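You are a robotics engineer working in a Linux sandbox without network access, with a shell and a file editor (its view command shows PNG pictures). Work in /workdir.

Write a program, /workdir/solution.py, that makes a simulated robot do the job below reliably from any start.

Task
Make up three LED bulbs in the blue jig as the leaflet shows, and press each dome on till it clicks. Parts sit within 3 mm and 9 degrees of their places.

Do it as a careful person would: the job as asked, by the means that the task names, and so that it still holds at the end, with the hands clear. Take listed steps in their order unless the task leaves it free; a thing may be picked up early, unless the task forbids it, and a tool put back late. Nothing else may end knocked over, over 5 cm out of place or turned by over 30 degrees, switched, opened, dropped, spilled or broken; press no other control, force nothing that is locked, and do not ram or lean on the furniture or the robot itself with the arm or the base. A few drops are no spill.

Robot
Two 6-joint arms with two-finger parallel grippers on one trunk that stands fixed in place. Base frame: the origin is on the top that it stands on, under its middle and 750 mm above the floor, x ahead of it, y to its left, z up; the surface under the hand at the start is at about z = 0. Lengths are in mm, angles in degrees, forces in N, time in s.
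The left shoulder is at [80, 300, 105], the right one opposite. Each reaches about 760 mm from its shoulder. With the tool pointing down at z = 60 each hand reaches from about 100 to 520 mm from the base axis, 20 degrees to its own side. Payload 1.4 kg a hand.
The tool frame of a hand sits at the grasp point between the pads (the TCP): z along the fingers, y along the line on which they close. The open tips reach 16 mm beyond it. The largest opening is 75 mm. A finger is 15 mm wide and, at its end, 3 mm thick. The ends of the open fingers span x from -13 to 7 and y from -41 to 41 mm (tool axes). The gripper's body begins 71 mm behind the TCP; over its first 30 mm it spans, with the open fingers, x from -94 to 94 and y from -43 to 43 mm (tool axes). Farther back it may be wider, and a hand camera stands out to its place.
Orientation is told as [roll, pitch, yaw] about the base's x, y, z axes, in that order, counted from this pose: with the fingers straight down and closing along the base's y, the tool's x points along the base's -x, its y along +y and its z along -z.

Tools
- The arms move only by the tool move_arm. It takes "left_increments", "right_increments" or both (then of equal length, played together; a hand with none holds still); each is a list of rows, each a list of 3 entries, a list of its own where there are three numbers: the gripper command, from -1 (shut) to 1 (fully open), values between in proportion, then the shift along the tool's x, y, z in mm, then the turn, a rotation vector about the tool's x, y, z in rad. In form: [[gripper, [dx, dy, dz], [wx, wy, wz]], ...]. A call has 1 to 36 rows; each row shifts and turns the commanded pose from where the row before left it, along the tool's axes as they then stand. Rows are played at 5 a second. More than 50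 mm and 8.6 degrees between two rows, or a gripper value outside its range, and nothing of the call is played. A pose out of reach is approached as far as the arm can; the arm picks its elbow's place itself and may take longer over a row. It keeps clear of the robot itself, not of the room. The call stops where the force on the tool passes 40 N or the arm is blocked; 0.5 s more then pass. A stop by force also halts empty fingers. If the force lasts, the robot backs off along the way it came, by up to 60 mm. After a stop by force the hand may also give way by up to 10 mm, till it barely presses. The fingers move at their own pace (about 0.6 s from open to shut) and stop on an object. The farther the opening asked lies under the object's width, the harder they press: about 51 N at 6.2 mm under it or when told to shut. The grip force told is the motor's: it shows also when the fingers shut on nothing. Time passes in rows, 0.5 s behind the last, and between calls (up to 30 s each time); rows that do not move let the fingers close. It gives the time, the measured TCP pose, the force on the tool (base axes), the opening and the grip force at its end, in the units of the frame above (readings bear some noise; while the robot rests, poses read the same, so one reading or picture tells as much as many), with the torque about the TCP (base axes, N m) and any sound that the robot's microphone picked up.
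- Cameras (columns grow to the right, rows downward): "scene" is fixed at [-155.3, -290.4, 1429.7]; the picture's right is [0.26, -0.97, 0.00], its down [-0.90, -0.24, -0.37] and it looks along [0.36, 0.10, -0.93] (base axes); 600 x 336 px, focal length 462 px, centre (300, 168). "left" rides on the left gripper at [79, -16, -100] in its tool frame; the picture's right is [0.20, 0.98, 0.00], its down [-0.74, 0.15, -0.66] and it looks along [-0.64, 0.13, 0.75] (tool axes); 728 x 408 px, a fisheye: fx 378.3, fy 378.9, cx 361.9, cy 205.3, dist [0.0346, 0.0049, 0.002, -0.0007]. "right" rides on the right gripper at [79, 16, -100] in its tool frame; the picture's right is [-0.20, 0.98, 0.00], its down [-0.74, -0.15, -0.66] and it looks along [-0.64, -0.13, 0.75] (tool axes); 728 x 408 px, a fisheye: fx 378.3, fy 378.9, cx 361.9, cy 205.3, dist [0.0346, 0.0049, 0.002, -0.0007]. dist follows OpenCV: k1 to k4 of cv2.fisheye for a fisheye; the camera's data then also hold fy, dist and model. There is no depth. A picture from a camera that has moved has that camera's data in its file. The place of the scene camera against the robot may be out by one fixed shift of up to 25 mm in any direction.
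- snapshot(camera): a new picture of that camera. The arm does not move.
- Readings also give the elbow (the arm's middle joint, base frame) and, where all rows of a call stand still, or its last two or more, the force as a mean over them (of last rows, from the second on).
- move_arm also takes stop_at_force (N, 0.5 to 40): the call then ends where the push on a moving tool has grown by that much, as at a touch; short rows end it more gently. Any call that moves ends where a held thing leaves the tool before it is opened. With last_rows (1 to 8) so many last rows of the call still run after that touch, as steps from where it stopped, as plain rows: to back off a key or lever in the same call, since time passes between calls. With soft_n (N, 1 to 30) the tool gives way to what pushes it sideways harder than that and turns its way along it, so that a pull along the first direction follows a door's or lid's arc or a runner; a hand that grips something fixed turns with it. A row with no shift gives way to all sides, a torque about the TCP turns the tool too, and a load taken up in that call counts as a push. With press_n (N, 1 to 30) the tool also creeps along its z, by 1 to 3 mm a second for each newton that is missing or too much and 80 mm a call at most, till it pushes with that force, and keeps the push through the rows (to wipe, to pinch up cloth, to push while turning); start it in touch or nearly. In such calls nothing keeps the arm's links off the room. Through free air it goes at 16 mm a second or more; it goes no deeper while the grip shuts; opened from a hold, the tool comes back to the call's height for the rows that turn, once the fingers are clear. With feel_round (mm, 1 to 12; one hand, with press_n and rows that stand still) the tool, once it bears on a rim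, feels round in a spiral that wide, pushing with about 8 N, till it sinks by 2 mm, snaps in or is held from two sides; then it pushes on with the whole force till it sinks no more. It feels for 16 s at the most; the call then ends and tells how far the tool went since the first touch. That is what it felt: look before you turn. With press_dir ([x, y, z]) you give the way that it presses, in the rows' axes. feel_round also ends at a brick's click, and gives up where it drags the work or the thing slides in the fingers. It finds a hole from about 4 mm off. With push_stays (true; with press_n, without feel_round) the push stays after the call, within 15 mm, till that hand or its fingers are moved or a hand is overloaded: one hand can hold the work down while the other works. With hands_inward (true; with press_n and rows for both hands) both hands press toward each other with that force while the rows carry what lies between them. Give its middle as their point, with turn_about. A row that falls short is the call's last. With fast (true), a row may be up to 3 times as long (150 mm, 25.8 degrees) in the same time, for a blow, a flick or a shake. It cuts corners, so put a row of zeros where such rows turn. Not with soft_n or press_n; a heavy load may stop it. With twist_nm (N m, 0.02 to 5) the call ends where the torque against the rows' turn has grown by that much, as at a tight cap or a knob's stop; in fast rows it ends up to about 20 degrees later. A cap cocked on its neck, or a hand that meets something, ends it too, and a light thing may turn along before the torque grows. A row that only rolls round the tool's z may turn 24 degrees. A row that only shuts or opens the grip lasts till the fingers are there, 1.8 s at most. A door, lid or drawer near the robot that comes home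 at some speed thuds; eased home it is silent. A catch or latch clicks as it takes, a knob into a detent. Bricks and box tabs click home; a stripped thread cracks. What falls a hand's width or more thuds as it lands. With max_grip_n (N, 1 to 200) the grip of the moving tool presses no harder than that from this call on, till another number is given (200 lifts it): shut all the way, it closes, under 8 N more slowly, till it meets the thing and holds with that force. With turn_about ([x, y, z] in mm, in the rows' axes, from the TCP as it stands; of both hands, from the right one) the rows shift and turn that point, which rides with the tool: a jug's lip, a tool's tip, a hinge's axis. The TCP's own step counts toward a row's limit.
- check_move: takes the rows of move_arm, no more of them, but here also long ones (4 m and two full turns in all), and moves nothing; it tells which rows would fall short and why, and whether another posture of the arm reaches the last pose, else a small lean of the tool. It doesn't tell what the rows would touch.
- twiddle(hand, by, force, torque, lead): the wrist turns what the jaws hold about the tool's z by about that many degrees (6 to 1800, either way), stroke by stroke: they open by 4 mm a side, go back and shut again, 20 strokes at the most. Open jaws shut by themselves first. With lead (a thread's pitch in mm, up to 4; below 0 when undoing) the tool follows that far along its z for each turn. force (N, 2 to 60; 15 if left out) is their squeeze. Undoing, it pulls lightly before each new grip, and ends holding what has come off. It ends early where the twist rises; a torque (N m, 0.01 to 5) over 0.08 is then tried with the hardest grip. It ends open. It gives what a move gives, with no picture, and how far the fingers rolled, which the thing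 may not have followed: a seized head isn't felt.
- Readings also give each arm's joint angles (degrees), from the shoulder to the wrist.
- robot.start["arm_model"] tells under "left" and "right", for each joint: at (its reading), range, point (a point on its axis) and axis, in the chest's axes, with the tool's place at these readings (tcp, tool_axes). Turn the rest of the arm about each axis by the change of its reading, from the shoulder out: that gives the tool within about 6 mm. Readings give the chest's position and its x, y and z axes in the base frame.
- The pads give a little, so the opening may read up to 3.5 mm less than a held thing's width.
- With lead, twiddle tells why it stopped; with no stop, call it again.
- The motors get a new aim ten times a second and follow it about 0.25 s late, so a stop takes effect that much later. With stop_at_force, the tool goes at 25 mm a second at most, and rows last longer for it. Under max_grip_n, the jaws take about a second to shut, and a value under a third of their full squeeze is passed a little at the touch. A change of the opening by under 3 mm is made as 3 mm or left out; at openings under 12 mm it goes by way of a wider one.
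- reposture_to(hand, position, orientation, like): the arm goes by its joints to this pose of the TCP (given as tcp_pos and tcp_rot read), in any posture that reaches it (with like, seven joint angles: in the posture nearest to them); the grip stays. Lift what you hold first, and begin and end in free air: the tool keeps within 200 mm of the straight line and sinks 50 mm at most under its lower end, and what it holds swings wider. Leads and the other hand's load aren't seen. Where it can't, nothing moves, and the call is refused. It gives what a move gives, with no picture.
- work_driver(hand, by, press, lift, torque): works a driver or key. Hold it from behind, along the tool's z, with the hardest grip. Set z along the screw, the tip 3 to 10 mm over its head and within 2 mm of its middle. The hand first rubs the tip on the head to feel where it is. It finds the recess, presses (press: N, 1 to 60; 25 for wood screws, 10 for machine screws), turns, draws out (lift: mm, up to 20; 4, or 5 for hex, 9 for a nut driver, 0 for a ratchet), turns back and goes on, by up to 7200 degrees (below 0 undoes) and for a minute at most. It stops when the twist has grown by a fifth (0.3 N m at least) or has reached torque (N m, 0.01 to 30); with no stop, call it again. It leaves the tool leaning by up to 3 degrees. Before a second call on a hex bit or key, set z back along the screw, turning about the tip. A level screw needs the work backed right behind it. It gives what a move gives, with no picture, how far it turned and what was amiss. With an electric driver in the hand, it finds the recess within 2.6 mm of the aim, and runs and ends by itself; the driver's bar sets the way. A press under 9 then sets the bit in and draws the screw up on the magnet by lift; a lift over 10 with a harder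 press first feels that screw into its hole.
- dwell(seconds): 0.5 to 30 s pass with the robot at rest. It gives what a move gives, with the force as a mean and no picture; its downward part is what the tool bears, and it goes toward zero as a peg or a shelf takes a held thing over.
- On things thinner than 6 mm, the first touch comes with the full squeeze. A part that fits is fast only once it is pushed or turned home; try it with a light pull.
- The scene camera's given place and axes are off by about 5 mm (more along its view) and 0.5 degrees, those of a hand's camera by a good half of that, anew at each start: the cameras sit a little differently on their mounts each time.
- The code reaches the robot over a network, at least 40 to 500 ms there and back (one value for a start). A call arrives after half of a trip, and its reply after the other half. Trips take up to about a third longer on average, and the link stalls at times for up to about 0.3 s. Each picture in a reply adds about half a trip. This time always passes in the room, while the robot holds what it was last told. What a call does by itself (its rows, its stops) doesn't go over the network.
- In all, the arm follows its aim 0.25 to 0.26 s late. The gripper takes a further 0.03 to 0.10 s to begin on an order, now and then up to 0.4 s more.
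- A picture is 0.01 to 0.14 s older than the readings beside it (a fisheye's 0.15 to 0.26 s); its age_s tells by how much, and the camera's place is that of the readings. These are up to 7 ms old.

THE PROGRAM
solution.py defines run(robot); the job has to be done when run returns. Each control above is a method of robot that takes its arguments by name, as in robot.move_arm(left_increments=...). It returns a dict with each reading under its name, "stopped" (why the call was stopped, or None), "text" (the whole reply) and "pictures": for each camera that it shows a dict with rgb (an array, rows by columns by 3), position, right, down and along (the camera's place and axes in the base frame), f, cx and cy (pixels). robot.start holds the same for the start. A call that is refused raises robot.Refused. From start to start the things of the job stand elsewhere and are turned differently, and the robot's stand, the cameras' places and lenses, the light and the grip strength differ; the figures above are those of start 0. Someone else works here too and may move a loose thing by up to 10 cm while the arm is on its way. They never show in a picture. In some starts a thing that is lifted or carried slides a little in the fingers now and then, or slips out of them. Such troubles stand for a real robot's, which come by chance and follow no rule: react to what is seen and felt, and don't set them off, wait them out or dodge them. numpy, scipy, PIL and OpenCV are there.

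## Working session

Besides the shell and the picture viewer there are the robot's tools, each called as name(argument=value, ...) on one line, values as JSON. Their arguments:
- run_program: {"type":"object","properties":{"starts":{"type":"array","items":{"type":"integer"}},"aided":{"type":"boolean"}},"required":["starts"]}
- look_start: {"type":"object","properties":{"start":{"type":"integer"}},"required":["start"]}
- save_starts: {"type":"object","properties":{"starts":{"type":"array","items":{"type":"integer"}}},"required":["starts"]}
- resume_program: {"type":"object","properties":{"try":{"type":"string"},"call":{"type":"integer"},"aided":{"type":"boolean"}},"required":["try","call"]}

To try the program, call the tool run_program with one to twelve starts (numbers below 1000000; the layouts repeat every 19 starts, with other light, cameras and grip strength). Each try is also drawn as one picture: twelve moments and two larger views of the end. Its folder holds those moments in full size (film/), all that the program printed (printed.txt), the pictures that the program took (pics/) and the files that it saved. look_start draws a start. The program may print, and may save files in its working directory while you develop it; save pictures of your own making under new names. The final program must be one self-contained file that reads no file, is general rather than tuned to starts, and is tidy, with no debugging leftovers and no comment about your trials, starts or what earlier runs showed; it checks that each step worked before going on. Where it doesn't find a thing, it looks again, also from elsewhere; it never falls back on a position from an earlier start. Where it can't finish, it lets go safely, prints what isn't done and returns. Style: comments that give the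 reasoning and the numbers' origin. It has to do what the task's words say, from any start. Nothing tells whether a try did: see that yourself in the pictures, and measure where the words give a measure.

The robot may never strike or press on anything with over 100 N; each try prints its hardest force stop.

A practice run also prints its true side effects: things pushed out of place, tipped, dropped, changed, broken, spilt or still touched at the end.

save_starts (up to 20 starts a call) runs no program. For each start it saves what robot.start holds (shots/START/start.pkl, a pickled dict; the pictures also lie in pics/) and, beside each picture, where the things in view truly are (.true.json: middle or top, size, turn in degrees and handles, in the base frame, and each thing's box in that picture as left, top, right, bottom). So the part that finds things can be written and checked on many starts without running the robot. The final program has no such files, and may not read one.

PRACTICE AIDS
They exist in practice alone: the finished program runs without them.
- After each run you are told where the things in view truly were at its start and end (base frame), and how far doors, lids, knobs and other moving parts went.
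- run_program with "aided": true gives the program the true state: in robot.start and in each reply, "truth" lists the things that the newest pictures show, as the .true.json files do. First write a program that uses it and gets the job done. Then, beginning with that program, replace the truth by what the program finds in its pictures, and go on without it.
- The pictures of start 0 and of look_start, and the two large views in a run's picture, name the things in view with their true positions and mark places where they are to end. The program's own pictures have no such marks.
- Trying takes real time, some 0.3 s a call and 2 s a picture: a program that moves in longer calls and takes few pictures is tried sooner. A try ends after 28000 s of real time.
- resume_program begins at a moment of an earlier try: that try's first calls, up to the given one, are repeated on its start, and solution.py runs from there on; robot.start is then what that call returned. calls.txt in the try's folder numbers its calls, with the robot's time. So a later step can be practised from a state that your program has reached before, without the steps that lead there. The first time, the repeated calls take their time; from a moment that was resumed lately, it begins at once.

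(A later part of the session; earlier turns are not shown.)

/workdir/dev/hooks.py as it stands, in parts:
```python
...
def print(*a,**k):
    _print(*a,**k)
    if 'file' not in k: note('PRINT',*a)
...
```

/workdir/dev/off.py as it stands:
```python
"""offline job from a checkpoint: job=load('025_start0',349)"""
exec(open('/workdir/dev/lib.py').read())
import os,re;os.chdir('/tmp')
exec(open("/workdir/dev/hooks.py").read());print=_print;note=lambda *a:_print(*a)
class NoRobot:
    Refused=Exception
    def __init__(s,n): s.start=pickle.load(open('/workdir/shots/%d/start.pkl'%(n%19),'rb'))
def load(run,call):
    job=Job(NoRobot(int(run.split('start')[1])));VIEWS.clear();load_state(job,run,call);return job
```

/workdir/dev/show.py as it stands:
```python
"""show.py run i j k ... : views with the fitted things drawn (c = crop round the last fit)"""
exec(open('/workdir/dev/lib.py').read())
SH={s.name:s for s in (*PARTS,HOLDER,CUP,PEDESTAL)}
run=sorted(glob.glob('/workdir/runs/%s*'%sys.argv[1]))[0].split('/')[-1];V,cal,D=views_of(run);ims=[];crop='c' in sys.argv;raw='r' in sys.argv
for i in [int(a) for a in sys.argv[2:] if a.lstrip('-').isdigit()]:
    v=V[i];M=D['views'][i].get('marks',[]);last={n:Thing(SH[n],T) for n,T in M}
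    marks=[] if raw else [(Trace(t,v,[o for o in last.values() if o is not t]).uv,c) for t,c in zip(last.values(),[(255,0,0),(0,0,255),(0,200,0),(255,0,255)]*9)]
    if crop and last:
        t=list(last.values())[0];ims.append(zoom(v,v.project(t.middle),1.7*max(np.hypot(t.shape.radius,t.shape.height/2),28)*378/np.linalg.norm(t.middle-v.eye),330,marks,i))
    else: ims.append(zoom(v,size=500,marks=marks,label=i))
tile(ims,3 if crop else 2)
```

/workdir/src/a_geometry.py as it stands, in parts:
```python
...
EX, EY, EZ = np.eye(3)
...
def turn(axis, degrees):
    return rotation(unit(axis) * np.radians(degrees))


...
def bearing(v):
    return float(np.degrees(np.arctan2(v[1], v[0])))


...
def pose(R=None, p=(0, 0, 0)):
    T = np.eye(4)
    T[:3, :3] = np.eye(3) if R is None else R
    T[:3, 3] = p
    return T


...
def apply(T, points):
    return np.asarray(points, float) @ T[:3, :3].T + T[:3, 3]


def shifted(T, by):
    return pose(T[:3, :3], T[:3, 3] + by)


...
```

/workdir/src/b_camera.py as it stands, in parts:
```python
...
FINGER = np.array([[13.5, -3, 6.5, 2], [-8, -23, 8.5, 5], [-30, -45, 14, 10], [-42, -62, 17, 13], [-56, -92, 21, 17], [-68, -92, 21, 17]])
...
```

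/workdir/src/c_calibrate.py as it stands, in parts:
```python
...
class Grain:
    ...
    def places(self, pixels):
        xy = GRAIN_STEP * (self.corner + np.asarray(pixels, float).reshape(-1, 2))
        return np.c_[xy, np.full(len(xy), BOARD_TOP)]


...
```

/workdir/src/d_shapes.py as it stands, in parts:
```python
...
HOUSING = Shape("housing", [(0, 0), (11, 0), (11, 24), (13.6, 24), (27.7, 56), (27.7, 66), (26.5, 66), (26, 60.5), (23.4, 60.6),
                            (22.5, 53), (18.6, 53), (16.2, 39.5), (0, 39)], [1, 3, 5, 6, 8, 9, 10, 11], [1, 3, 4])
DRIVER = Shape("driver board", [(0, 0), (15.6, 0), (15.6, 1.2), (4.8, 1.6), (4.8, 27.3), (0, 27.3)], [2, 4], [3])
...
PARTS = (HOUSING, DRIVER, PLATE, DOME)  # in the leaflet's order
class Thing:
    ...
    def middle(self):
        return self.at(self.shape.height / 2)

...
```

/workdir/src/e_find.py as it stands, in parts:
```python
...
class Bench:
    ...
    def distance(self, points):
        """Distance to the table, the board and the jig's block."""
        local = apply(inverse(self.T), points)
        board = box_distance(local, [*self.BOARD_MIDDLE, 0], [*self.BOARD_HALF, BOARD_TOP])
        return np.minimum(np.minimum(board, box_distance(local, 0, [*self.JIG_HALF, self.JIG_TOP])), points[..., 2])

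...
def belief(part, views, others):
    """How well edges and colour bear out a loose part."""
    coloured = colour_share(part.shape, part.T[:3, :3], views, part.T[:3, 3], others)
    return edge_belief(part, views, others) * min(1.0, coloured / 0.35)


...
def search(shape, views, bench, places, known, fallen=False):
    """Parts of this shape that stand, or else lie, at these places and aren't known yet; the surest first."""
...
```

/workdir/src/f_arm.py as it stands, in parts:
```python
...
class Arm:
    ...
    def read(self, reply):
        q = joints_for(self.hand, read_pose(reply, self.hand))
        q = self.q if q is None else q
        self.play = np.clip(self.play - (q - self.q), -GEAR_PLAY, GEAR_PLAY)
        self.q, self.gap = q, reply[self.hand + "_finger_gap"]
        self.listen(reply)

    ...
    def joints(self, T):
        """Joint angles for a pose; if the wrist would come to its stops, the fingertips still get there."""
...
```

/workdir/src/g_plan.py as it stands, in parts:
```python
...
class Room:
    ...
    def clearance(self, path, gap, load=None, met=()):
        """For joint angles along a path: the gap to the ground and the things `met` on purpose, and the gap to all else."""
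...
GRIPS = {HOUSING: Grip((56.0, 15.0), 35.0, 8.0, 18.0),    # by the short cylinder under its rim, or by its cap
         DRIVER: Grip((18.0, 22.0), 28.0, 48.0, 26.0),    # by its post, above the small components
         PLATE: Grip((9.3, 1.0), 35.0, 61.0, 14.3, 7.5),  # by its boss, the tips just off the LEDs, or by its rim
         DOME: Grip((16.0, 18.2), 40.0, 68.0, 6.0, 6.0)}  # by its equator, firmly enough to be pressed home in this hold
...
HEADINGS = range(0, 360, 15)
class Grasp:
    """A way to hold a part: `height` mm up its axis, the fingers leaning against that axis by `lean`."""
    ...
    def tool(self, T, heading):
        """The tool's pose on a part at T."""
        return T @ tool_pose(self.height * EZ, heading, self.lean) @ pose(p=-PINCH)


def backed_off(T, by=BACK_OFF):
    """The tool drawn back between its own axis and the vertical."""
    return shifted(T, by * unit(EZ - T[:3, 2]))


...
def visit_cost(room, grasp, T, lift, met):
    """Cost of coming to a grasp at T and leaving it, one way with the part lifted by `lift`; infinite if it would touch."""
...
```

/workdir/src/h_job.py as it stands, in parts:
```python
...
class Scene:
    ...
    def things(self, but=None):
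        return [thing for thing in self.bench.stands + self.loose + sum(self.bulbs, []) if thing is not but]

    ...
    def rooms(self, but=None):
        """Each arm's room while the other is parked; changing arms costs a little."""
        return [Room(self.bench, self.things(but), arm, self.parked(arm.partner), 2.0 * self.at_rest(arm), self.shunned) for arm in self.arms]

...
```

View /workdir/v/b.png

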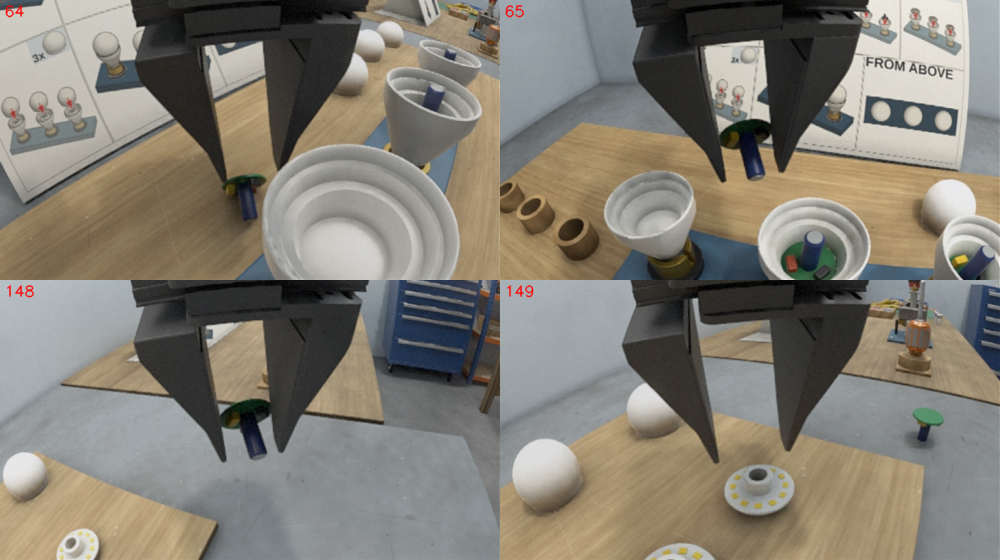

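View /workdir/v/a.png

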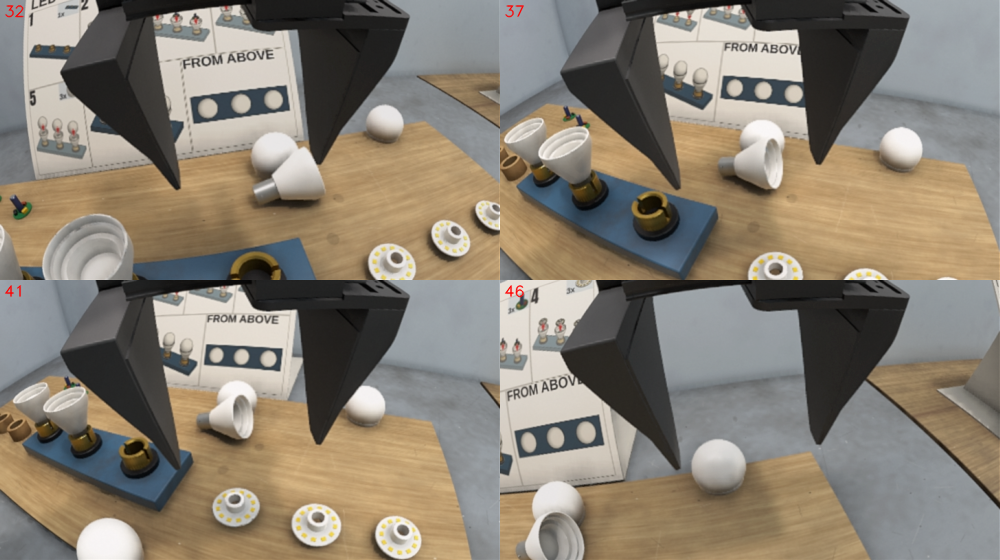

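```bash
cd /workdir && python3 dev/brief.py 038_start57 60 390 | grep -v "^\[.*spot.*22.\] $" | cut -c1-290 | head -50; grep CHECKP runs/038_start{57,52,68,49}/log.txt | awk '{printf "%s %s; ",substr($1,6,11),$4}'
```

```text
[61 v25] KEY heard thud 
[62 v25] DROPPED housing 0.84 [314.6, -88.0, 141.6] 
[62 v25] PRINT Setback: the held thing left the tool (test) 
    v26 insp 0.12 18.78 1.12 v27 insp 0.11 3.15 4.24 v28 insp 0.09 2.65 2.44
[82 v32] spot housing [266.69 -168.02 22.] [239. -263. 31.] t73 1.05 
[86 v34] confirm housing 0.88 [239.01 -262.59 31.31] 74.22 
[86 v34] pins -63.02 1.24 
[86 v34] PLAN housing left 5.63 lean 30 h 56.0 [484.5 130.19 45.58] 1.41 -> [302.61 -104.19 40.] 0.0 
    v35 take[-0.82 0.69 0.25 0.07 1.08 -0.] 0.76 gap54.3 v36 h(-1.2,0.2,0.6,-0°|0.84,0.85) n[-0.3 0.59] [] 0(0.5,-0.8,12.2) 0(0.9,-0.5,2.3) v37 insp 0.7 0.8 0.42
[104 v37] pins -36.12 0.28 
[104 v37] PLAN housing right 3.07 lean 20 h 56.0 [212.5 5.54 45.13] 0.35 -> [293.6 -294.33 40.] 0.0 
    v38 take[0.51 0.02 -0.76 0.21 -0.24 -0.] 0.74 gap54.3 v39 h(-0.4,0.4,0.1,0°|0.86,0.86) n[-0.3 0.23] [0.87] 0(-0.5,-0.3,15.3) 0(0.3,-0.5,7.6) 0(0.3,-0.6,-0.3) v40 insp 0.81 0.72 0.27
[123 v40] PLAN housing right 19.5 lean 30 h 56.0 [239.01 -262.59 31.31] 74.22 -> [465.3 -157.13 12.] 0.0 
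    v41 take[0.03 -0.27 -0.26 -0.15 -0.02 -0.22] 0.75 gap54.3
[130 v41] PRINT Setback: no free way 
    v42 h(0.7,-0.4,-0.2,-0°|0.72,0.72)
[139 v43] spot housing [238.68 -261.91 32.37] [239. -262. 31.] t73 0.77 
[143 v45] confirm housing 0.87 [239. -261.72 31.34] 74.06 
[143 v45] PLAN housing right 26.32 lean -40 h 56.0 [239. -261.72 31.34] 74.06 -> [458.2 -306.96 12.] 0.0 
    v46 take[-0.18 0.64 -0.16 0.07 0.13 0.51] 0.59 gap54.3 v47 h(-0.5,-0.6,0.2,0°|0.43,0.44)
[159 v48] spot housing [457.93 -306.6 44.51] 
[163 v50] spot housing [420.43 -241.65 22.] [460. -307. 45.] t0 0.55 
[167 v52] confirm housing 0.69 [459.33 -306.72 44.76] 0.44 
[167 v52] pins 32.94 0.64 
[167 v52] PLAN housing right 2.06 lean 10 h 56.0 [459.33 -306.72 44.76] 0.44 -> [298.15 -199.27 40.] 0.0 
    v53 take[0.27 0.31 0.31 0.14 -0.42 0.] 0.68 gap54.3 v54 h(0.1,-0.1,-0.1,-0°|0.78,0.78) n[-0.28 -0.32] [0.88] 0(-0.4,-0.2,17.0) 0(-0.0,-0.3,9.1) 0(0.1,0.3,1.4) v55 insp 0.67 0.73 0.14
[186 v55] PLAN driver board left 8.09 lean 30 h 18.0 [233.23 232.37 25.94] 0.58 -> [302.61 -104.19 80.] 0.0 
    v56 take[0.1 -0.29 -0.12 -0.16 0.26 0.] 0.7 gap8.7 v57 h(0.0,0.4,0.2,-2°|0.86,0.86) n[0.9 0.06] [0.7] 0(-0.7,0.3,19.5) 0(-0.1,-0.5,11.6) 0(-0.7,0.7,2.9) v58 insp 0.63 1.12 0.07
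[206 v58] PLAN driver board right 8.96 lean 30 h 18.0 [232.04 -110.34 26.] 1.61 -> [293.6 -294.33 80.] 0.0 
    v59 take[-1.69 1.74 -0.07 -0.07 0.21 0.01] 0.0
[213 v61] confirm driver board 0.0 [235.14 -108.93 27.16] 1.92 
[213 v61] PRINT Setback: the driver board is not where it was 
[218 v62] spot driver board [232.04 -110.34 22.] [209. -111. 26.] t0 0.81 
[223 v64] confirm driver board 0.75 [209.51 -110.72 25.79] 0.28 
[223 v64] PLAN driver board right 6.54 lean 30 h 18.0 [209.51 -110.72 25.79] 0.28 -> [298.15 -199.27 80.] 0.0 
    v65 take[1.65 -1.73 -0.36 0.98 -0.59 0.] 0.76 gap8.7
[233 v65] KEY heard thud 
[234 v65] DROPPED driver board 0.9 [313.5, -179.6, 167.7] 
[234 v65] PRINT Setback: the held thing left the tool (test) 
    v66 insp 0.16 0.56 0.74 v67 insp 0.19 1.21 0.9 v68 insp 0.19 1.13 2.3
[245 v69] spot driver board [300.19 -195.84 22.] [226. -161. 21.] t116 0.85 
[249 v71] confirm driver board 0.75 [225.8 -161.36 20.11] 116.02 
[249 v71] PLAN driver board right 3.99 lean 30 h 18.0 [480.05 13.73 25.64] 1.2 -> [298.15 -199.27 80.] 0.0 
    v72 take[0.46 0.48 -0.27 0.92 -1.3 0.02] 0.71 gap8.7 v73 h(-0.8,-0.6,-0.1,-0°|0.71,0.71) n[0.88 0.18] [0.68] 0(-0.1,-0.6,24.7) 0(0.2,-0.0,16.8) 0(0.2,0.2,9.0) 0(-0.5,-0.4,1.6) v74 insp 0.47 1.24 2.03
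[269 v74] PLAN driver board left 18.75 lean 110 h 18.0 [225.8 -161.36 20.11] 116.02 -> [231.79 66.14 27.09] 113.0 
    v75 take[-0.47 -0.22 -0.3 -0.58 0.21 1.22] 0.82 gap8.7 v76 h(-0.4,0.6,0.2,2°|0.31,0.87)
[285 v77] spot driver board [235.12 52.83 20.55] [235. 51. 19.] t115 0.75 
[290 v79] confirm driver board 0.71 [234.43 52.72 22.11] 112.03 
[290 v79] PLAN driver board right 29.39 lean -90 h 18.0 [234.43 52.72 22.11] 112.03 -> [214.63 -239.45 22.03] 40.0 
    v80 take[0.04 -0.74 -0.37 -1.24 -0.44 0.31] 0.67
038_start57 52; 038_start57 104; 038_start57 123; 038_start57 159; 038_start57 186; 038_start57 206; 038_start57 269; 038_start57 290; 038_start57 339; 038_start57 359; 038_start57 378; 038_start57 414; 038_start57 432; 038_start57 460; 038_start57 515; 038_start52 52; 038_start52 73; 038_start52 127; 038_start52 197; 038_start52 217; 038_start52 259; 038_start52 277; 038_start52 304; 038_start52 347; 038_start68 52; 038_start68 112; 038_start68 131; 038_start68 223; 038_start68 266; 038_start68 304; 038_start68 322; 038_start68 346; 038_start68 371; 038_start49 52; 038_start49 70; 038_start49 91; 038_start49 340; 038_start49 360; 038_start49 378; 038_start49 410; 038_start49 434; 038_start49 513; 
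```

```bash
cd /workdir && python3 dev/brief.py 038_start57 290 340 | cut -c1-290; python3 dev/show.py 038_start57 76 80 81 82 r
```

```text
[290 v79] confirm driver board 0.71 [234.43 52.72 22.11] 112.03 
[290 v79] PLAN driver board right 29.39 lean -90 h 18.0 [234.43 52.72 22.11] 112.03 -> [214.63 -239.45 22.03] 40.0 
    v80 take[0.04 -0.74 -0.37 -1.24 -0.44 0.31] 0.67
[298 v80] KEY stopped in row 2 (right hand) the held thing left the tool; the commanded pose is now the measured one 
[298 v80] STOPPED stopped in row 2 (right hand): the held thing left the tool; the commanded pose is now the measured one 
[298 v80] PRINT Setback: stopped in row 2 (right hand): the held thing left the tool; the commanded pose is now the measured one 
[301 v80] PLAN driver board right 39.4 lean -90 h 18.0 [234.43 52.72 22.11] 112.03 -> [216.8 -145.77 22.03] 40.0 
    v81 take[1.35 0.38 0.2 0.31 -0.04 0.29] 0.0
[308 v83] confirm driver board 0.28 [234.62 57.25 24.13] 111.32 
[308 v83] PRINT Setback: the driver board is not where it was 
[314 v84] spot driver board [234.43 52.72 22.] [241. 59. 21.] t112 0.73 
[319 v86] confirm driver board 0.71 [240.58 59.52 21.81] 111.46 
[319 v86] PLAN driver board right 14.34 lean -70 h 18.0 [240.58 59.52 21.81] 111.46 -> [394.51 -61.05 22.03] 40.0 
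    v87 take[0.16 -0.88 -0.71 0.37 -0.15 0.41] 0.69 gap9.1 v88 h(-0.7,-0.5,-0.5,-0°|0.31,0.00)
[335 v89] spot driver board [390.83 -51.5 33.44] [397. -65. 25.] t2 0.68 
[339 v91] confirm driver board 0.78 [396.8 -64.04 25.78] 0.13 
[339 v91] PLAN driver board right 3.09 lean 10 h 18.0 [396.8 -64.04 25.78] 0.13 -> [293.6 -294.33 80.] 0.0 
```

View /workdir/v/a.png

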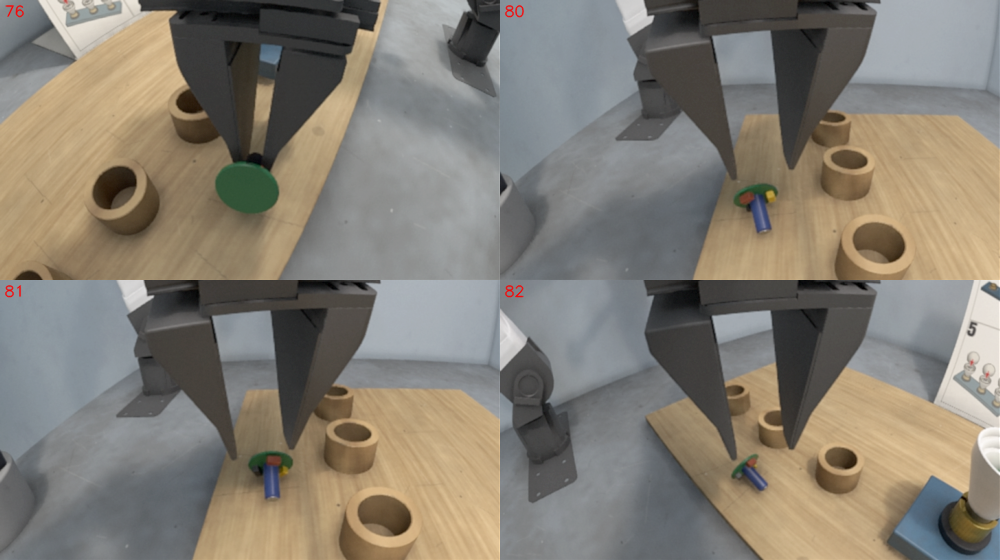

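```bash
cd /workdir && cat > dev/t40.py <<'E'
exec(open('/workdir/dev/lib.py').read())
pad=np.array([[x,0,z] for z in np.arange(-50,14,1.) for x in np.linspace(*(np.interp(-z,-FINGER[:,0],FINGER[:,k]) for k in (1,2)),40)])
for shape in PARTS:
  for h in GRIPS[shape].heights:
    out=[]
    for lean in range(-180,181,10):
        g=Grasp(shape,h,lean);L=apply(g.tool(pose(),0),pad)
        ys=np.arange(0,30,.25);P=L[:,None]+ys[:,None]*EY
        half=(ys*(shape.distance(P)<.2)).max()
        low=L[abs(L[:,0])<shape.radius][:,2].min()
        out.append('%d:%.0f%s'%(lean,2*half,'(%.0f)'%low if shape is DRIVER else ''))
    print(shape.name,h,g.width,*out)
E
python3 dev/t40.py; grep -h "PLAN driver" runs/03[1-8]*/log.txt | awk '$9<-15||$9>45' | cut -c1-150
```

```text
housing 56.0 55.6 -180:56 -170:56 -160:56 -150:56 -140:56 -130:56 -120:56 -110:56 -100:56 -90:56 -80:56 -70:56 -60:56 -50:56 -40:56 -30:56 -20:56 -10:56 0:56 10:56 20:56 30:56 40:56 50:56 60:56 70:56 80:56 90:56 100:56 110:56 120:56 130:56 140:56 150:56 160:56 170:56 180:56
housing 15.0 22.0 -180:22 -170:22 -160:22 -150:22 -140:22 -130:22 -120:22 -110:22 -100:22 -90:22 -80:22 -70:24 -60:26 -50:30 -40:44 -30:52 -20:56 -10:56 0:56 10:56 20:56 30:56 40:56 50:56 60:54 70:48 80:36 90:30 100:27 110:24 120:22 130:22 140:22 150:22 160:22 170:22 180:22
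driver board 18.0 9.600000000000001 -180:31(-41) -170:31(-44) -160:31(-50) -150:31(-58) -140:31(-71) -130:31(-82) -120:31(-81) -110:31(-27) -100:30(-13) -90:26(-5) -80:13(1) -70:10(5) -60:10(8) -50:10(11) -40:10(12) -30:10(12) -20:10(13) -10:10(13) 0:10(14) 10:10(13) 20:10(13) 30:10(12) 40:10(12) 50:10(12) 60:10(12) 70:10(12) 80:10(12) 90:10(11) 100:10(8) 110:10(4) 120:16(-0) 130:25(-7) 140:30(-20) 150:30(-42) 160:31(-44) 170:31(-43) 180:31(-41)
driver board 22.0 9.600000000000001 -180:31(-37) -170:31(-40) -160:31(-46) -150:31(-54) -140:31(-67) -130:31(-78) -120:31(-77) -110:30(-23) -100:26(-9) -90:17(-1) -80:10(5) -70:10(9) -60:10(12) -50:10(15) -40:10(16) -30:10(16) -20:10(17) -10:10(17) 0:10(18) 10:10(17) 20:10(17) 30:10(16) 40:10(16) 50:10(16) 60:10(16) 70:10(16) 80:10(16) 90:10(15) 100:10(12) 110:10(8) 120:10(4) 130:20(-3) 140:28(-16) 150:30(-38) 160:31(-40) 170:31(-39) 180:31(-37)
lamp plate 9.3 18.0 -180:44 -170:44 -160:44 -150:44 -140:44 -130:44 -120:44 -110:44 -100:44 -90:44 -80:44 -70:44 -60:42 -50:18 -40:18 -30:18 -20:18 -10:18 0:18 10:18 20:18 30:18 40:18 50:18 60:18 70:18 80:18 90:18 100:41 110:43 120:44 130:44 140:44 150:44 160:44 170:44 180:44
lamp plate 1.0 44.0 -180:44 -170:44 -160:44 -150:44 -140:44 -130:44 -120:44 -110:44 -100:44 -90:44 -80:44 -70:44 -60:44 -50:44 -40:44 -30:44 -20:44 -10:44 0:44 10:44 20:44 30:44 40:44 50:44 60:44 70:44 80:44 90:44 100:44 110:44 120:44 130:44 140:44 150:44 160:44 170:44 180:44
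dome 16.0 56.400000000000006 -180:56 -170:57 -160:57 -150:57 -140:57 -130:57 -120:57 -110:57 -100:57 -90:57 -80:57 -70:57 -60:57 -50:57 -40:57 -30:57 -20:57 -10:57 0:56 10:57 20:57 30:57 40:57 50:57 60:57 70:57 80:57 90:57 100:57 110:57 120:57 130:57 140:57 150:57 160:57 170:57 180:56
dome 18.2 57.2 -180:57 -170:57 -160:57 -150:57 -140:57 -130:57 -120:57 -110:57 -100:57 -90:57 -80:57 -70:57 -60:57 -50:57 -40:57 -30:57 -20:57 -10:57 0:57 10:57 20:57 30:57 40:57 50:57 60:57 70:57 80:57 90:57 100:57 110:57 120:57 130:57 140:57 150:57 160:57 170:57 180:57
[151 v39] PLAN driver board left 7.95 lean 110 h 18.0 [441.48 361.38   9.2 ] 114.78 -> [252.96   9.46  27.09] 113.0
[173 v44] PLAN driver board right 14.07 lean -70 h 18.0 [245.28   3.65  21.95] 113.5 -> [ 229.71 -140.5    22.03] 40.0
[190 v52] PLAN driver board left 9.07 lean 110 h 18.0 [392.98 292.58   9.39] 115.47 -> [257.71 -31.24  27.09] 113.0
[212 v57] PLAN driver board right 15.36 lean -70 h 18.0 [246.06 -33.84  21.73] 111.88 -> [ 247.01 -232.08   17.34] 20.0
[176 v44] PLAN driver board left 14.33 lean 80 h 18.0 [171.1  152.26   9.63] 115.42 -> [428.89 -83.8   22.03] 40.0
[183 v45] PLAN driver board left 22.98 lean 80 h 18.0 [171.1  152.26   9.63] 115.42 -> [ 430.89 -132.92   22.03] 40.0
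[189 v46] PLAN driver board left 31.3 lean 80 h 18.0 [171.1  152.26   9.63] 115.42 -> [229.01 -33.34  22.03] 40.0
[195 v47] PLAN driver board left 39.55 lean 80 h 18.0 [171.1  152.26   9.63] 115.42 -> [ 228.66 -183.34   22.03] 40.0
[201 v48] PLAN driver board left 48.05 lean 80 h 18.0 [171.1  152.26   9.63] 115.42 -> [ 226.96 -134.73   22.03] 40.0
[207 v49] PLAN driver board left 56.1 lean 80 h 18.0 [171.1  152.26   9.63] 115.42 -> [228.89 -83.34  22.03] 40.0
[213 v50] PLAN driver board left 64.23 lean 80 h 18.0 [171.1  152.26   9.63] 115.42 -> [433.28 -82.62  22.03] 40.0
[219 v51] PLAN driver board left 72.87 lean 80 h 18.0 [171.1  152.26   9.63] 115.42 -> [233.39 -32.16  22.03] 40.0
[225 v52] PLAN driver board left 83.04 lean 80 h 18.0 [171.1  152.26   9.63] 115.42 -> [224.8  -88.67  22.03] 40.0
[231 v53] PLAN driver board left 91.36 lean 80 h 18.0 [171.1  152.26   9.63] 115.42 -> [ 225.45 -186.55   22.03] 40.0
[237 v54] PLAN driver board left 99.83 lean 80 h 18.0 [171.1  152.26   9.63] 115.42 -> [224.92 -43.21  22.03] 40.0
[243 v55] PLAN driver board left 108.4 lean 80 h 18.0 [171.1  152.26   9.63] 115.42 -> [ 224.69 -138.67   22.03] 40.0
[249 v56] PLAN driver board left 118.33 lean 80 h 18.0 [171.1  152.26   9.63] 115.42 -> [428.89 -83.8   22.03] 40.0
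[271 v66] PLAN driver board left 32.04 lean -30 h 18.0 [147.98 268.48  25.92] 1.48 -> [383.91 -40.95  12.  ] 0.0
[154 v41] PLAN driver board left 9.07 lean 110 h 18.0 [393.63 292.26   9.27] 115.57 -> [257.7  -31.37  27.09] 113.0
[176 v46] PLAN driver board right 15.57 lean -80 h 18.0 [246.49 -35.96  22.02] 113.14 -> [ 243.31 -178.37   22.03] 40.0
[195 v45] PLAN driver board left 17.64 lean 80 h 18.0 [170.9  152.36   9.69] 115.49 -> [428.83 -83.39  22.03] 40.0
[202 v46] PLAN driver board left 26.39 lean 80 h 18.0 [170.9  152.36   9.69] 115.49 -> [ 430.88 -132.51   22.03] 40.0
[208 v47] PLAN driver board right 9.76 lean -100 h 18.0 [170.9  152.36   9.69] 115.49 -> [239.68  70.14  27.09] 113.0
[219 v50] PLAN driver board right 16.09 lean 130 h 18.0 [171.12 152.34   9.72] 118.01 -> [ 223.9  -431.86   27.09] 113.0
[240 v55] PLAN driver board right 27.8 lean 90 h 18.0 [ 230.8  -438.34   20.67] 114.78 -> [ 466.89 -184.83   22.03] 40.0
[216 v56] PLAN driver board right 29.73 lean -40 h 18.0 [382.53   6.18  25.68] 0.56 -> [ 242.14 -141.17   12.  ] 0.0
[269 v74] PLAN driver board left 18.75 lean 110 h 18.0 [ 225.8  -161.36   20.11] 116.02 -> [231.79  66.14  27.09] 113.0
[290 v79] PLAN driver board right 29.39 lean -90 h 18.0 [234.43  52.72  22.11] 112.03 -> [ 214.63 -239.45   22.03] 40.0
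[301 v80] PLAN driver board right 39.4 lean -90 h 18.0 [234.43  52.72  22.11] 112.03 -> [ 216.8  -145.77   22.03] 40.0
[319 v86] PLAN driver board right 14.34 lean -70 h 18.0 [240.58  59.52  21.81] 111.46 -> [394.51 -61.05  22.03] 40.0
[238 v63] PLAN driver board right 19.5 lean -100 h 18.0 [ 397.6  -117.27   21.65] 110.5 -> [251.42  71.82  27.09] 113.0
```

```bash
cd /workdir && python3 dev/brief.py 038_start49 440 520 | cut -c1-200; python3 dev/brief.py 038_start57 484 500 | cut -c1-200 | head;  python3 dev/show.py 038_start57 116 117 118 r; cp v/a.png v/b.png; python3 dev/show.py 038_start49 143 144 r; python3 - <<'E'
import cv2,numpy as np
a=cv2.imread('/workdir/v/a.png');b=cv2.imread('/workdir/v/b.png');cv2.imwrite('/workdir/v/a.png',np.vstack([b,a]))
E
```

```text
[440 v138] confirm dome 0.58 [463.37 -338.54 35.8] 0.69 
[440 v138] PRINT Setback: the dome is not where it was 
[443 v138] PLAN dome right 3.53 lean 20 h 16.0 [463.37 -338.54 35.8] 0.69 -> [310.43 -93.39 100.] 0.0 
    v139 take[-0.01 0.41 -0.18 0.1 -0.4 -0.] 0.46 gap54.8
[452 v139] DROPPED dome 0.82 [313.5, -98.1, 183.5] 
[452 v139] PRINT Setback: the held thing left the tool (test) 
    v140 insp 0.27 1.45 1.04 v141 insp 0.32 2.7 7.06 v142 insp 0.29 4.31 5.37
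[466 v143] spot dome [307.82 -98.29 22.] 
[468 v144] spot dome [382.82 -98.29 22.] 
[471 v145] spot dome [270.32 -33.34 22.] 
[473 v146] spot dome [270.32 -163.24 22.] 
[475 v147] spot dome [320.44 -118.42 22.] 
[478 v148] spot dome [320.42 21.58 22.] 
[481 v149] spot dome [180.44 -118.44 22.] 
[483 v150] spot dome [460.44 -118.41 22.] 
[485 v151] spot dome [320.45 -258.42 22.] [378. -324. 45.] t19 0.51 [373. -319. 37.] t125 0.61 
[489 v153] confirm dome 0.62 [373.84 -318.65 37.11] 122.66 
[489 v153] PLAN dome right 7.75 lean 20 h 16.0 [212.36 -317.29 35.23] 2.04 -> [310.43 -93.39 100.] 0.0 
    v154 take[-0.25 -0.17 0.06 0.58 0.69 0.01] 0.72 gap55.4 v155 h(-0.3,0.1,0.7,0°|0.68,0.70) n[0.74 -0.24] [0.66] dip1.6 0(-0.6,-1.2,1.6) p5 p8 p11 p14 SNAP p17 v156 insp 0.76 0.43 2.08
[514 v156] PRINT Not done: the right bulb lacks its housing, driver board, lamp plate, dome. 
[484 v115] spot dome [293.86 -296.61 22.] 
[486 v116] spot dome [368.86 -296.61 22.] [490. -379. 38.] t96 0.76 
[490 v118] confirm dome 0.54 [491.23 -378.58 38.16] 92.05 
[490 v118] PLAN dome right 4.07 lean 10 h 16.0 [412.67 -234.91 35.67] 1.99 -> [298.15 -199.27 100.] 0.0 
    v119 take[-0.1 1. 1.35 -0.76 0.6 0.01] 0.66 gap55.9 v120 h(-0.2,-0.3,0.9,-0°|0.55,0.54) n[0.2 0.37] [0.66]
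```

View /workdir/v/a.png

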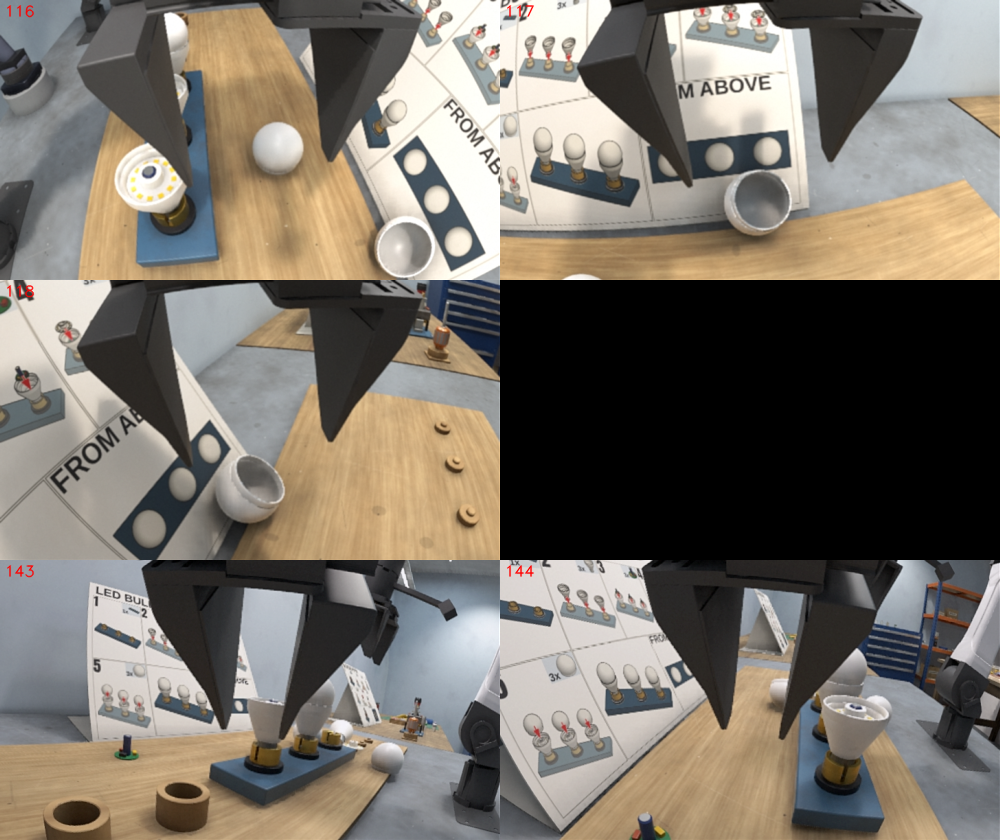

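```bash
cd /workdir
cat > dev/t41.py <<'E'
exec(open('/workdir/dev/off.py').read())
for run,call in (('038_start52',127),('038_start68',131)):
  job=load(run,call);sc=job.scene
  part=[p for p in sc.loose if p.shape is HOUSING][0];print(run,part.middle,part.axis,part.tilt,[(t.shape.name,t.middle.round()) for t in sc.things() if np.linalg.norm(t.middle-part.middle)<130])
  frame=part.T@pose(turn(EZ,bearing(part.T[2,:3])))
  touched=[part]+[t for t in sc.things() if t.distance(apply(part.T,part.shape.skin)).min()<2.5]
  for room in sc.rooms():
   for hh in (56,15):
    out=[]
    for lean in range(-130,140,10):
        g=Grasp(HOUSING,hh,lean)
        for h in HEADINGS:
            T=g.tool(frame,h)
            if T[2,2]>-.45 or abs(T[2,1])>.45: continue
            qs=[room.arm.calibration.joints(w) for w in (T,backed_off(T),shifted(T,15*EZ))]
            if min(map(joint_room,qs))>0:
                cl,re=room.clearance(qs,g.opening,met=touched)
                if min(re.min(),cl.min())>-8: out.append('%d/%d:j%d c%.0f r%.0f%s'%(lean,h,min(map(joint_room,qs)),cl[:2].min(),re.min(),'*' if visit_cost(room,g,T,15,touched)<np.inf else ''))
    print(room.arm.hand,hh,*out)
E
python3 dev/t41.py
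```

```text
038_start52 [300.54 -21.28  31.66] [-0.93  0.23  0.28] 73.56266512435818 [('cup', array([295.,  33.,  24.])), ('cup', array([293., 108.,  24.])), ('housing', array([301., -21.,  32.])), ('holder', array([308., -86.,  45.])), ('housing', array([309., -86.,  73.]))]
left 56 -90/15:j7 c9 r-3 -80/15:j20 c9 r-2 -70/0:j17 c2 r-3 -70/15:j32 c9 r-2 -60/0:j28 c2 r-2 -60/15:j42 c9 r-3 -50/0:j39 c2 r-3 -50/15:j52 c9 r-2 -50/345:j25 c-4 r-2 -40/0:j49 c1 r-2 -40/15:j53 c9 r-2 -40/345:j37 c-4 r-0 -30/0:j55 c0 r-2 -30/15:j46 c9 r-2 -30/345:j49 c-4 r4 -20/0:j47 c-1 r-3 -20/15:j39 c9 r-2 -20/345:j43 c-3 r4
left 15 -90/15:j0 c-5 r0 -80/15:j17 c-5 r-1 -70/15:j30 c-5 r-1 -60/15:j42 c-5 r-0 -50/15:j54 c-6 r1 -40/15:j58 c-6 r4 -30/0:j59 c-6 r-5 -30/15:j50 c-6 r2 -20/0:j50 c-6 r3 -20/15:j43 c-6 r4 -20/345:j46 c-6 r-7
right 56 -70/0:j17 c2 r-3 -60/0:j22 c2 r-2 -60/15:j4 c9 r-3 -50/0:j26 c2 r-3 -50/15:j9 c9 r-2 -50/345:j42 c-4 r-2 -40/0:j29 c1 r-2 -40/15:j14 c9 r-2 -40/345:j40 c-4 r-0 -30/0:j31 c0 r-2 -30/15:j17 c9 r-2 -30/345:j33 c-4 r4 -20/0:j31 c-1 r-3 -20/15:j20 c9 r-2 -20/345:j25 c-3 r4 30/165:j35 c-3 r1 30/180:j28 c-0 r-2 30/195:j21 c8 r-2 40/165:j30 c-4 r4 40/180:j24 c1 r-2 40/195:j18 c9 r-2 50/165:j25 c-4 r4 50/180:j20 c2 r-2 50/195:j13 c9 r-2 60/165:j20 c-4 r5 60/180:j16 c2 r-3 60/195:j8 c9 r-3 70/165:j14 c-3 r1 70/180:j11 c2 r-2 70/195:j2 c9 r-3 80/180:j6 c1 r-4
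right 15 -60/15:j6 c-5 r-0 -50/15:j13 c-6 r1 -40/15:j20 c-6 r4 -30/0:j39 c-6 r-5 -30/15:j26 c-6 r2 -20/0:j36 c-6 r3 -20/15:j32 c-6 r4 -20/345:j37 c-6 r-7 30/180:j19 c-6 r4 40/165:j21 c-7 r3 40/180:j16 c-6 r4 40/195:j12 c-6 r3 50/195:j9 c-6 r4 60/195:j6 c-5 r-0 70/195:j3 c-5 r-1
038_start68 [ 176.59 -253.94   19.1 ] [-0.4  -0.88  0.27] 74.12769252058072 [('dome', array([ 213., -317.,   35.])), ('housing', array([ 177., -254.,   19.]))]
left 56 120/180:j53 c7 r-6
left 15 100/180:j17 c-4 r-4 110/180:j40 c-4 r3 110/195:j61 c1 r-1 120/165:j35 c-4 r-7 120/180:j56 c-4 r10
right 56 -110/0:j7 c5 r-8 -110/345:j3 c-7 r-4 -100/345:j6 c-0 r-7 -90/345:j9 c0 r-8
right 15 -110/15:j9 c-4 r-5 -100/0:j12 c-4 r4 -90/0:j16 c-3 r-2
```

```bash
cd /workdir && cat > dev/t42.py <<'E'
exec(open('/workdir/dev/off.py').read())
job=load('038_start49',340);sc=job.scene
print([(p.shape.name,p.middle.round()) for p in sc.loose])
dome=min((p for p in sc.loose),key=lambda p:np.linalg.norm(p.middle[:2]-[460,-340]))
print([ (t['name'],t['centre']) for t in VIEWS[37].truth if 'hous' in t['name'] or 'dome' in t['name']])
for views in (VIEWS[32:33],VIEWS[32:38]):
  around=sc.bench.places();around=around[np.linalg.norm(around[:,:2]-[394,-285],axis=1)<150]
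  for known in (sc.things(),sc.things(dome)):
    f=search(HOUSING,views,sc.bench,around,known,True);print([(p.middle.round(),round(p.tilt),round(p.sure,2)) for p in f])
  print('dome',belief(dome,views,sc.things(dome)))
E
python3 dev/t42.py
```

```text
[('driver board', array([378.,  58.,  26.])), ('driver board', array([446.,   2.,  25.])), ('lamp plate', array([ 301., -398.,   26.])), ('lamp plate', array([ 300., -548.,   26.])), ('lamp plate', array([ 301., -473.,   26.])), ('dome', array([ 493., -517.,   35.])), ('dome', array([ 212., -317.,   35.])), ('dome', array([ 456., -340.,   36.]))]
[('bulb housing', [314.0, -95.0, 73.0]), ('bulb housing', [314.0, -190.0, 73.0]), ('bulb housing', [418.0, -337.0, 31.0]), ('opal dome', [467.0, -340.0, 35.0]), ('opal dome', [216.0, -319.0, 35.0]), ('opal dome', [497.0, -519.0, 35.0])]
[]
[(array([ 415., -335.,   31.]), 75, np.float64(0.91))]
dome 0.1241272818542198
[]
[(array([ 414., -335.,   31.]), 74, np.float64(0.89))]
dome 0.11937144865987831
```

```bash
cd /workdir && python3 dev/show.py 038_start52 77 78 r; cp v/a.png v/b.png;  python3 dev/show.py 038_start71 67 68 r; cp v/a.png v/c.png; python3 dev/show.py 038_start47 76 77 r; python3 - <<'E'
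import cv2,numpy as np
cv2.imwrite('/workdir/v/a.png',np.vstack([cv2.imread('/workdir/v/%s.png'%n) for n in 'bca']))
E
```

```text
(no output)
```

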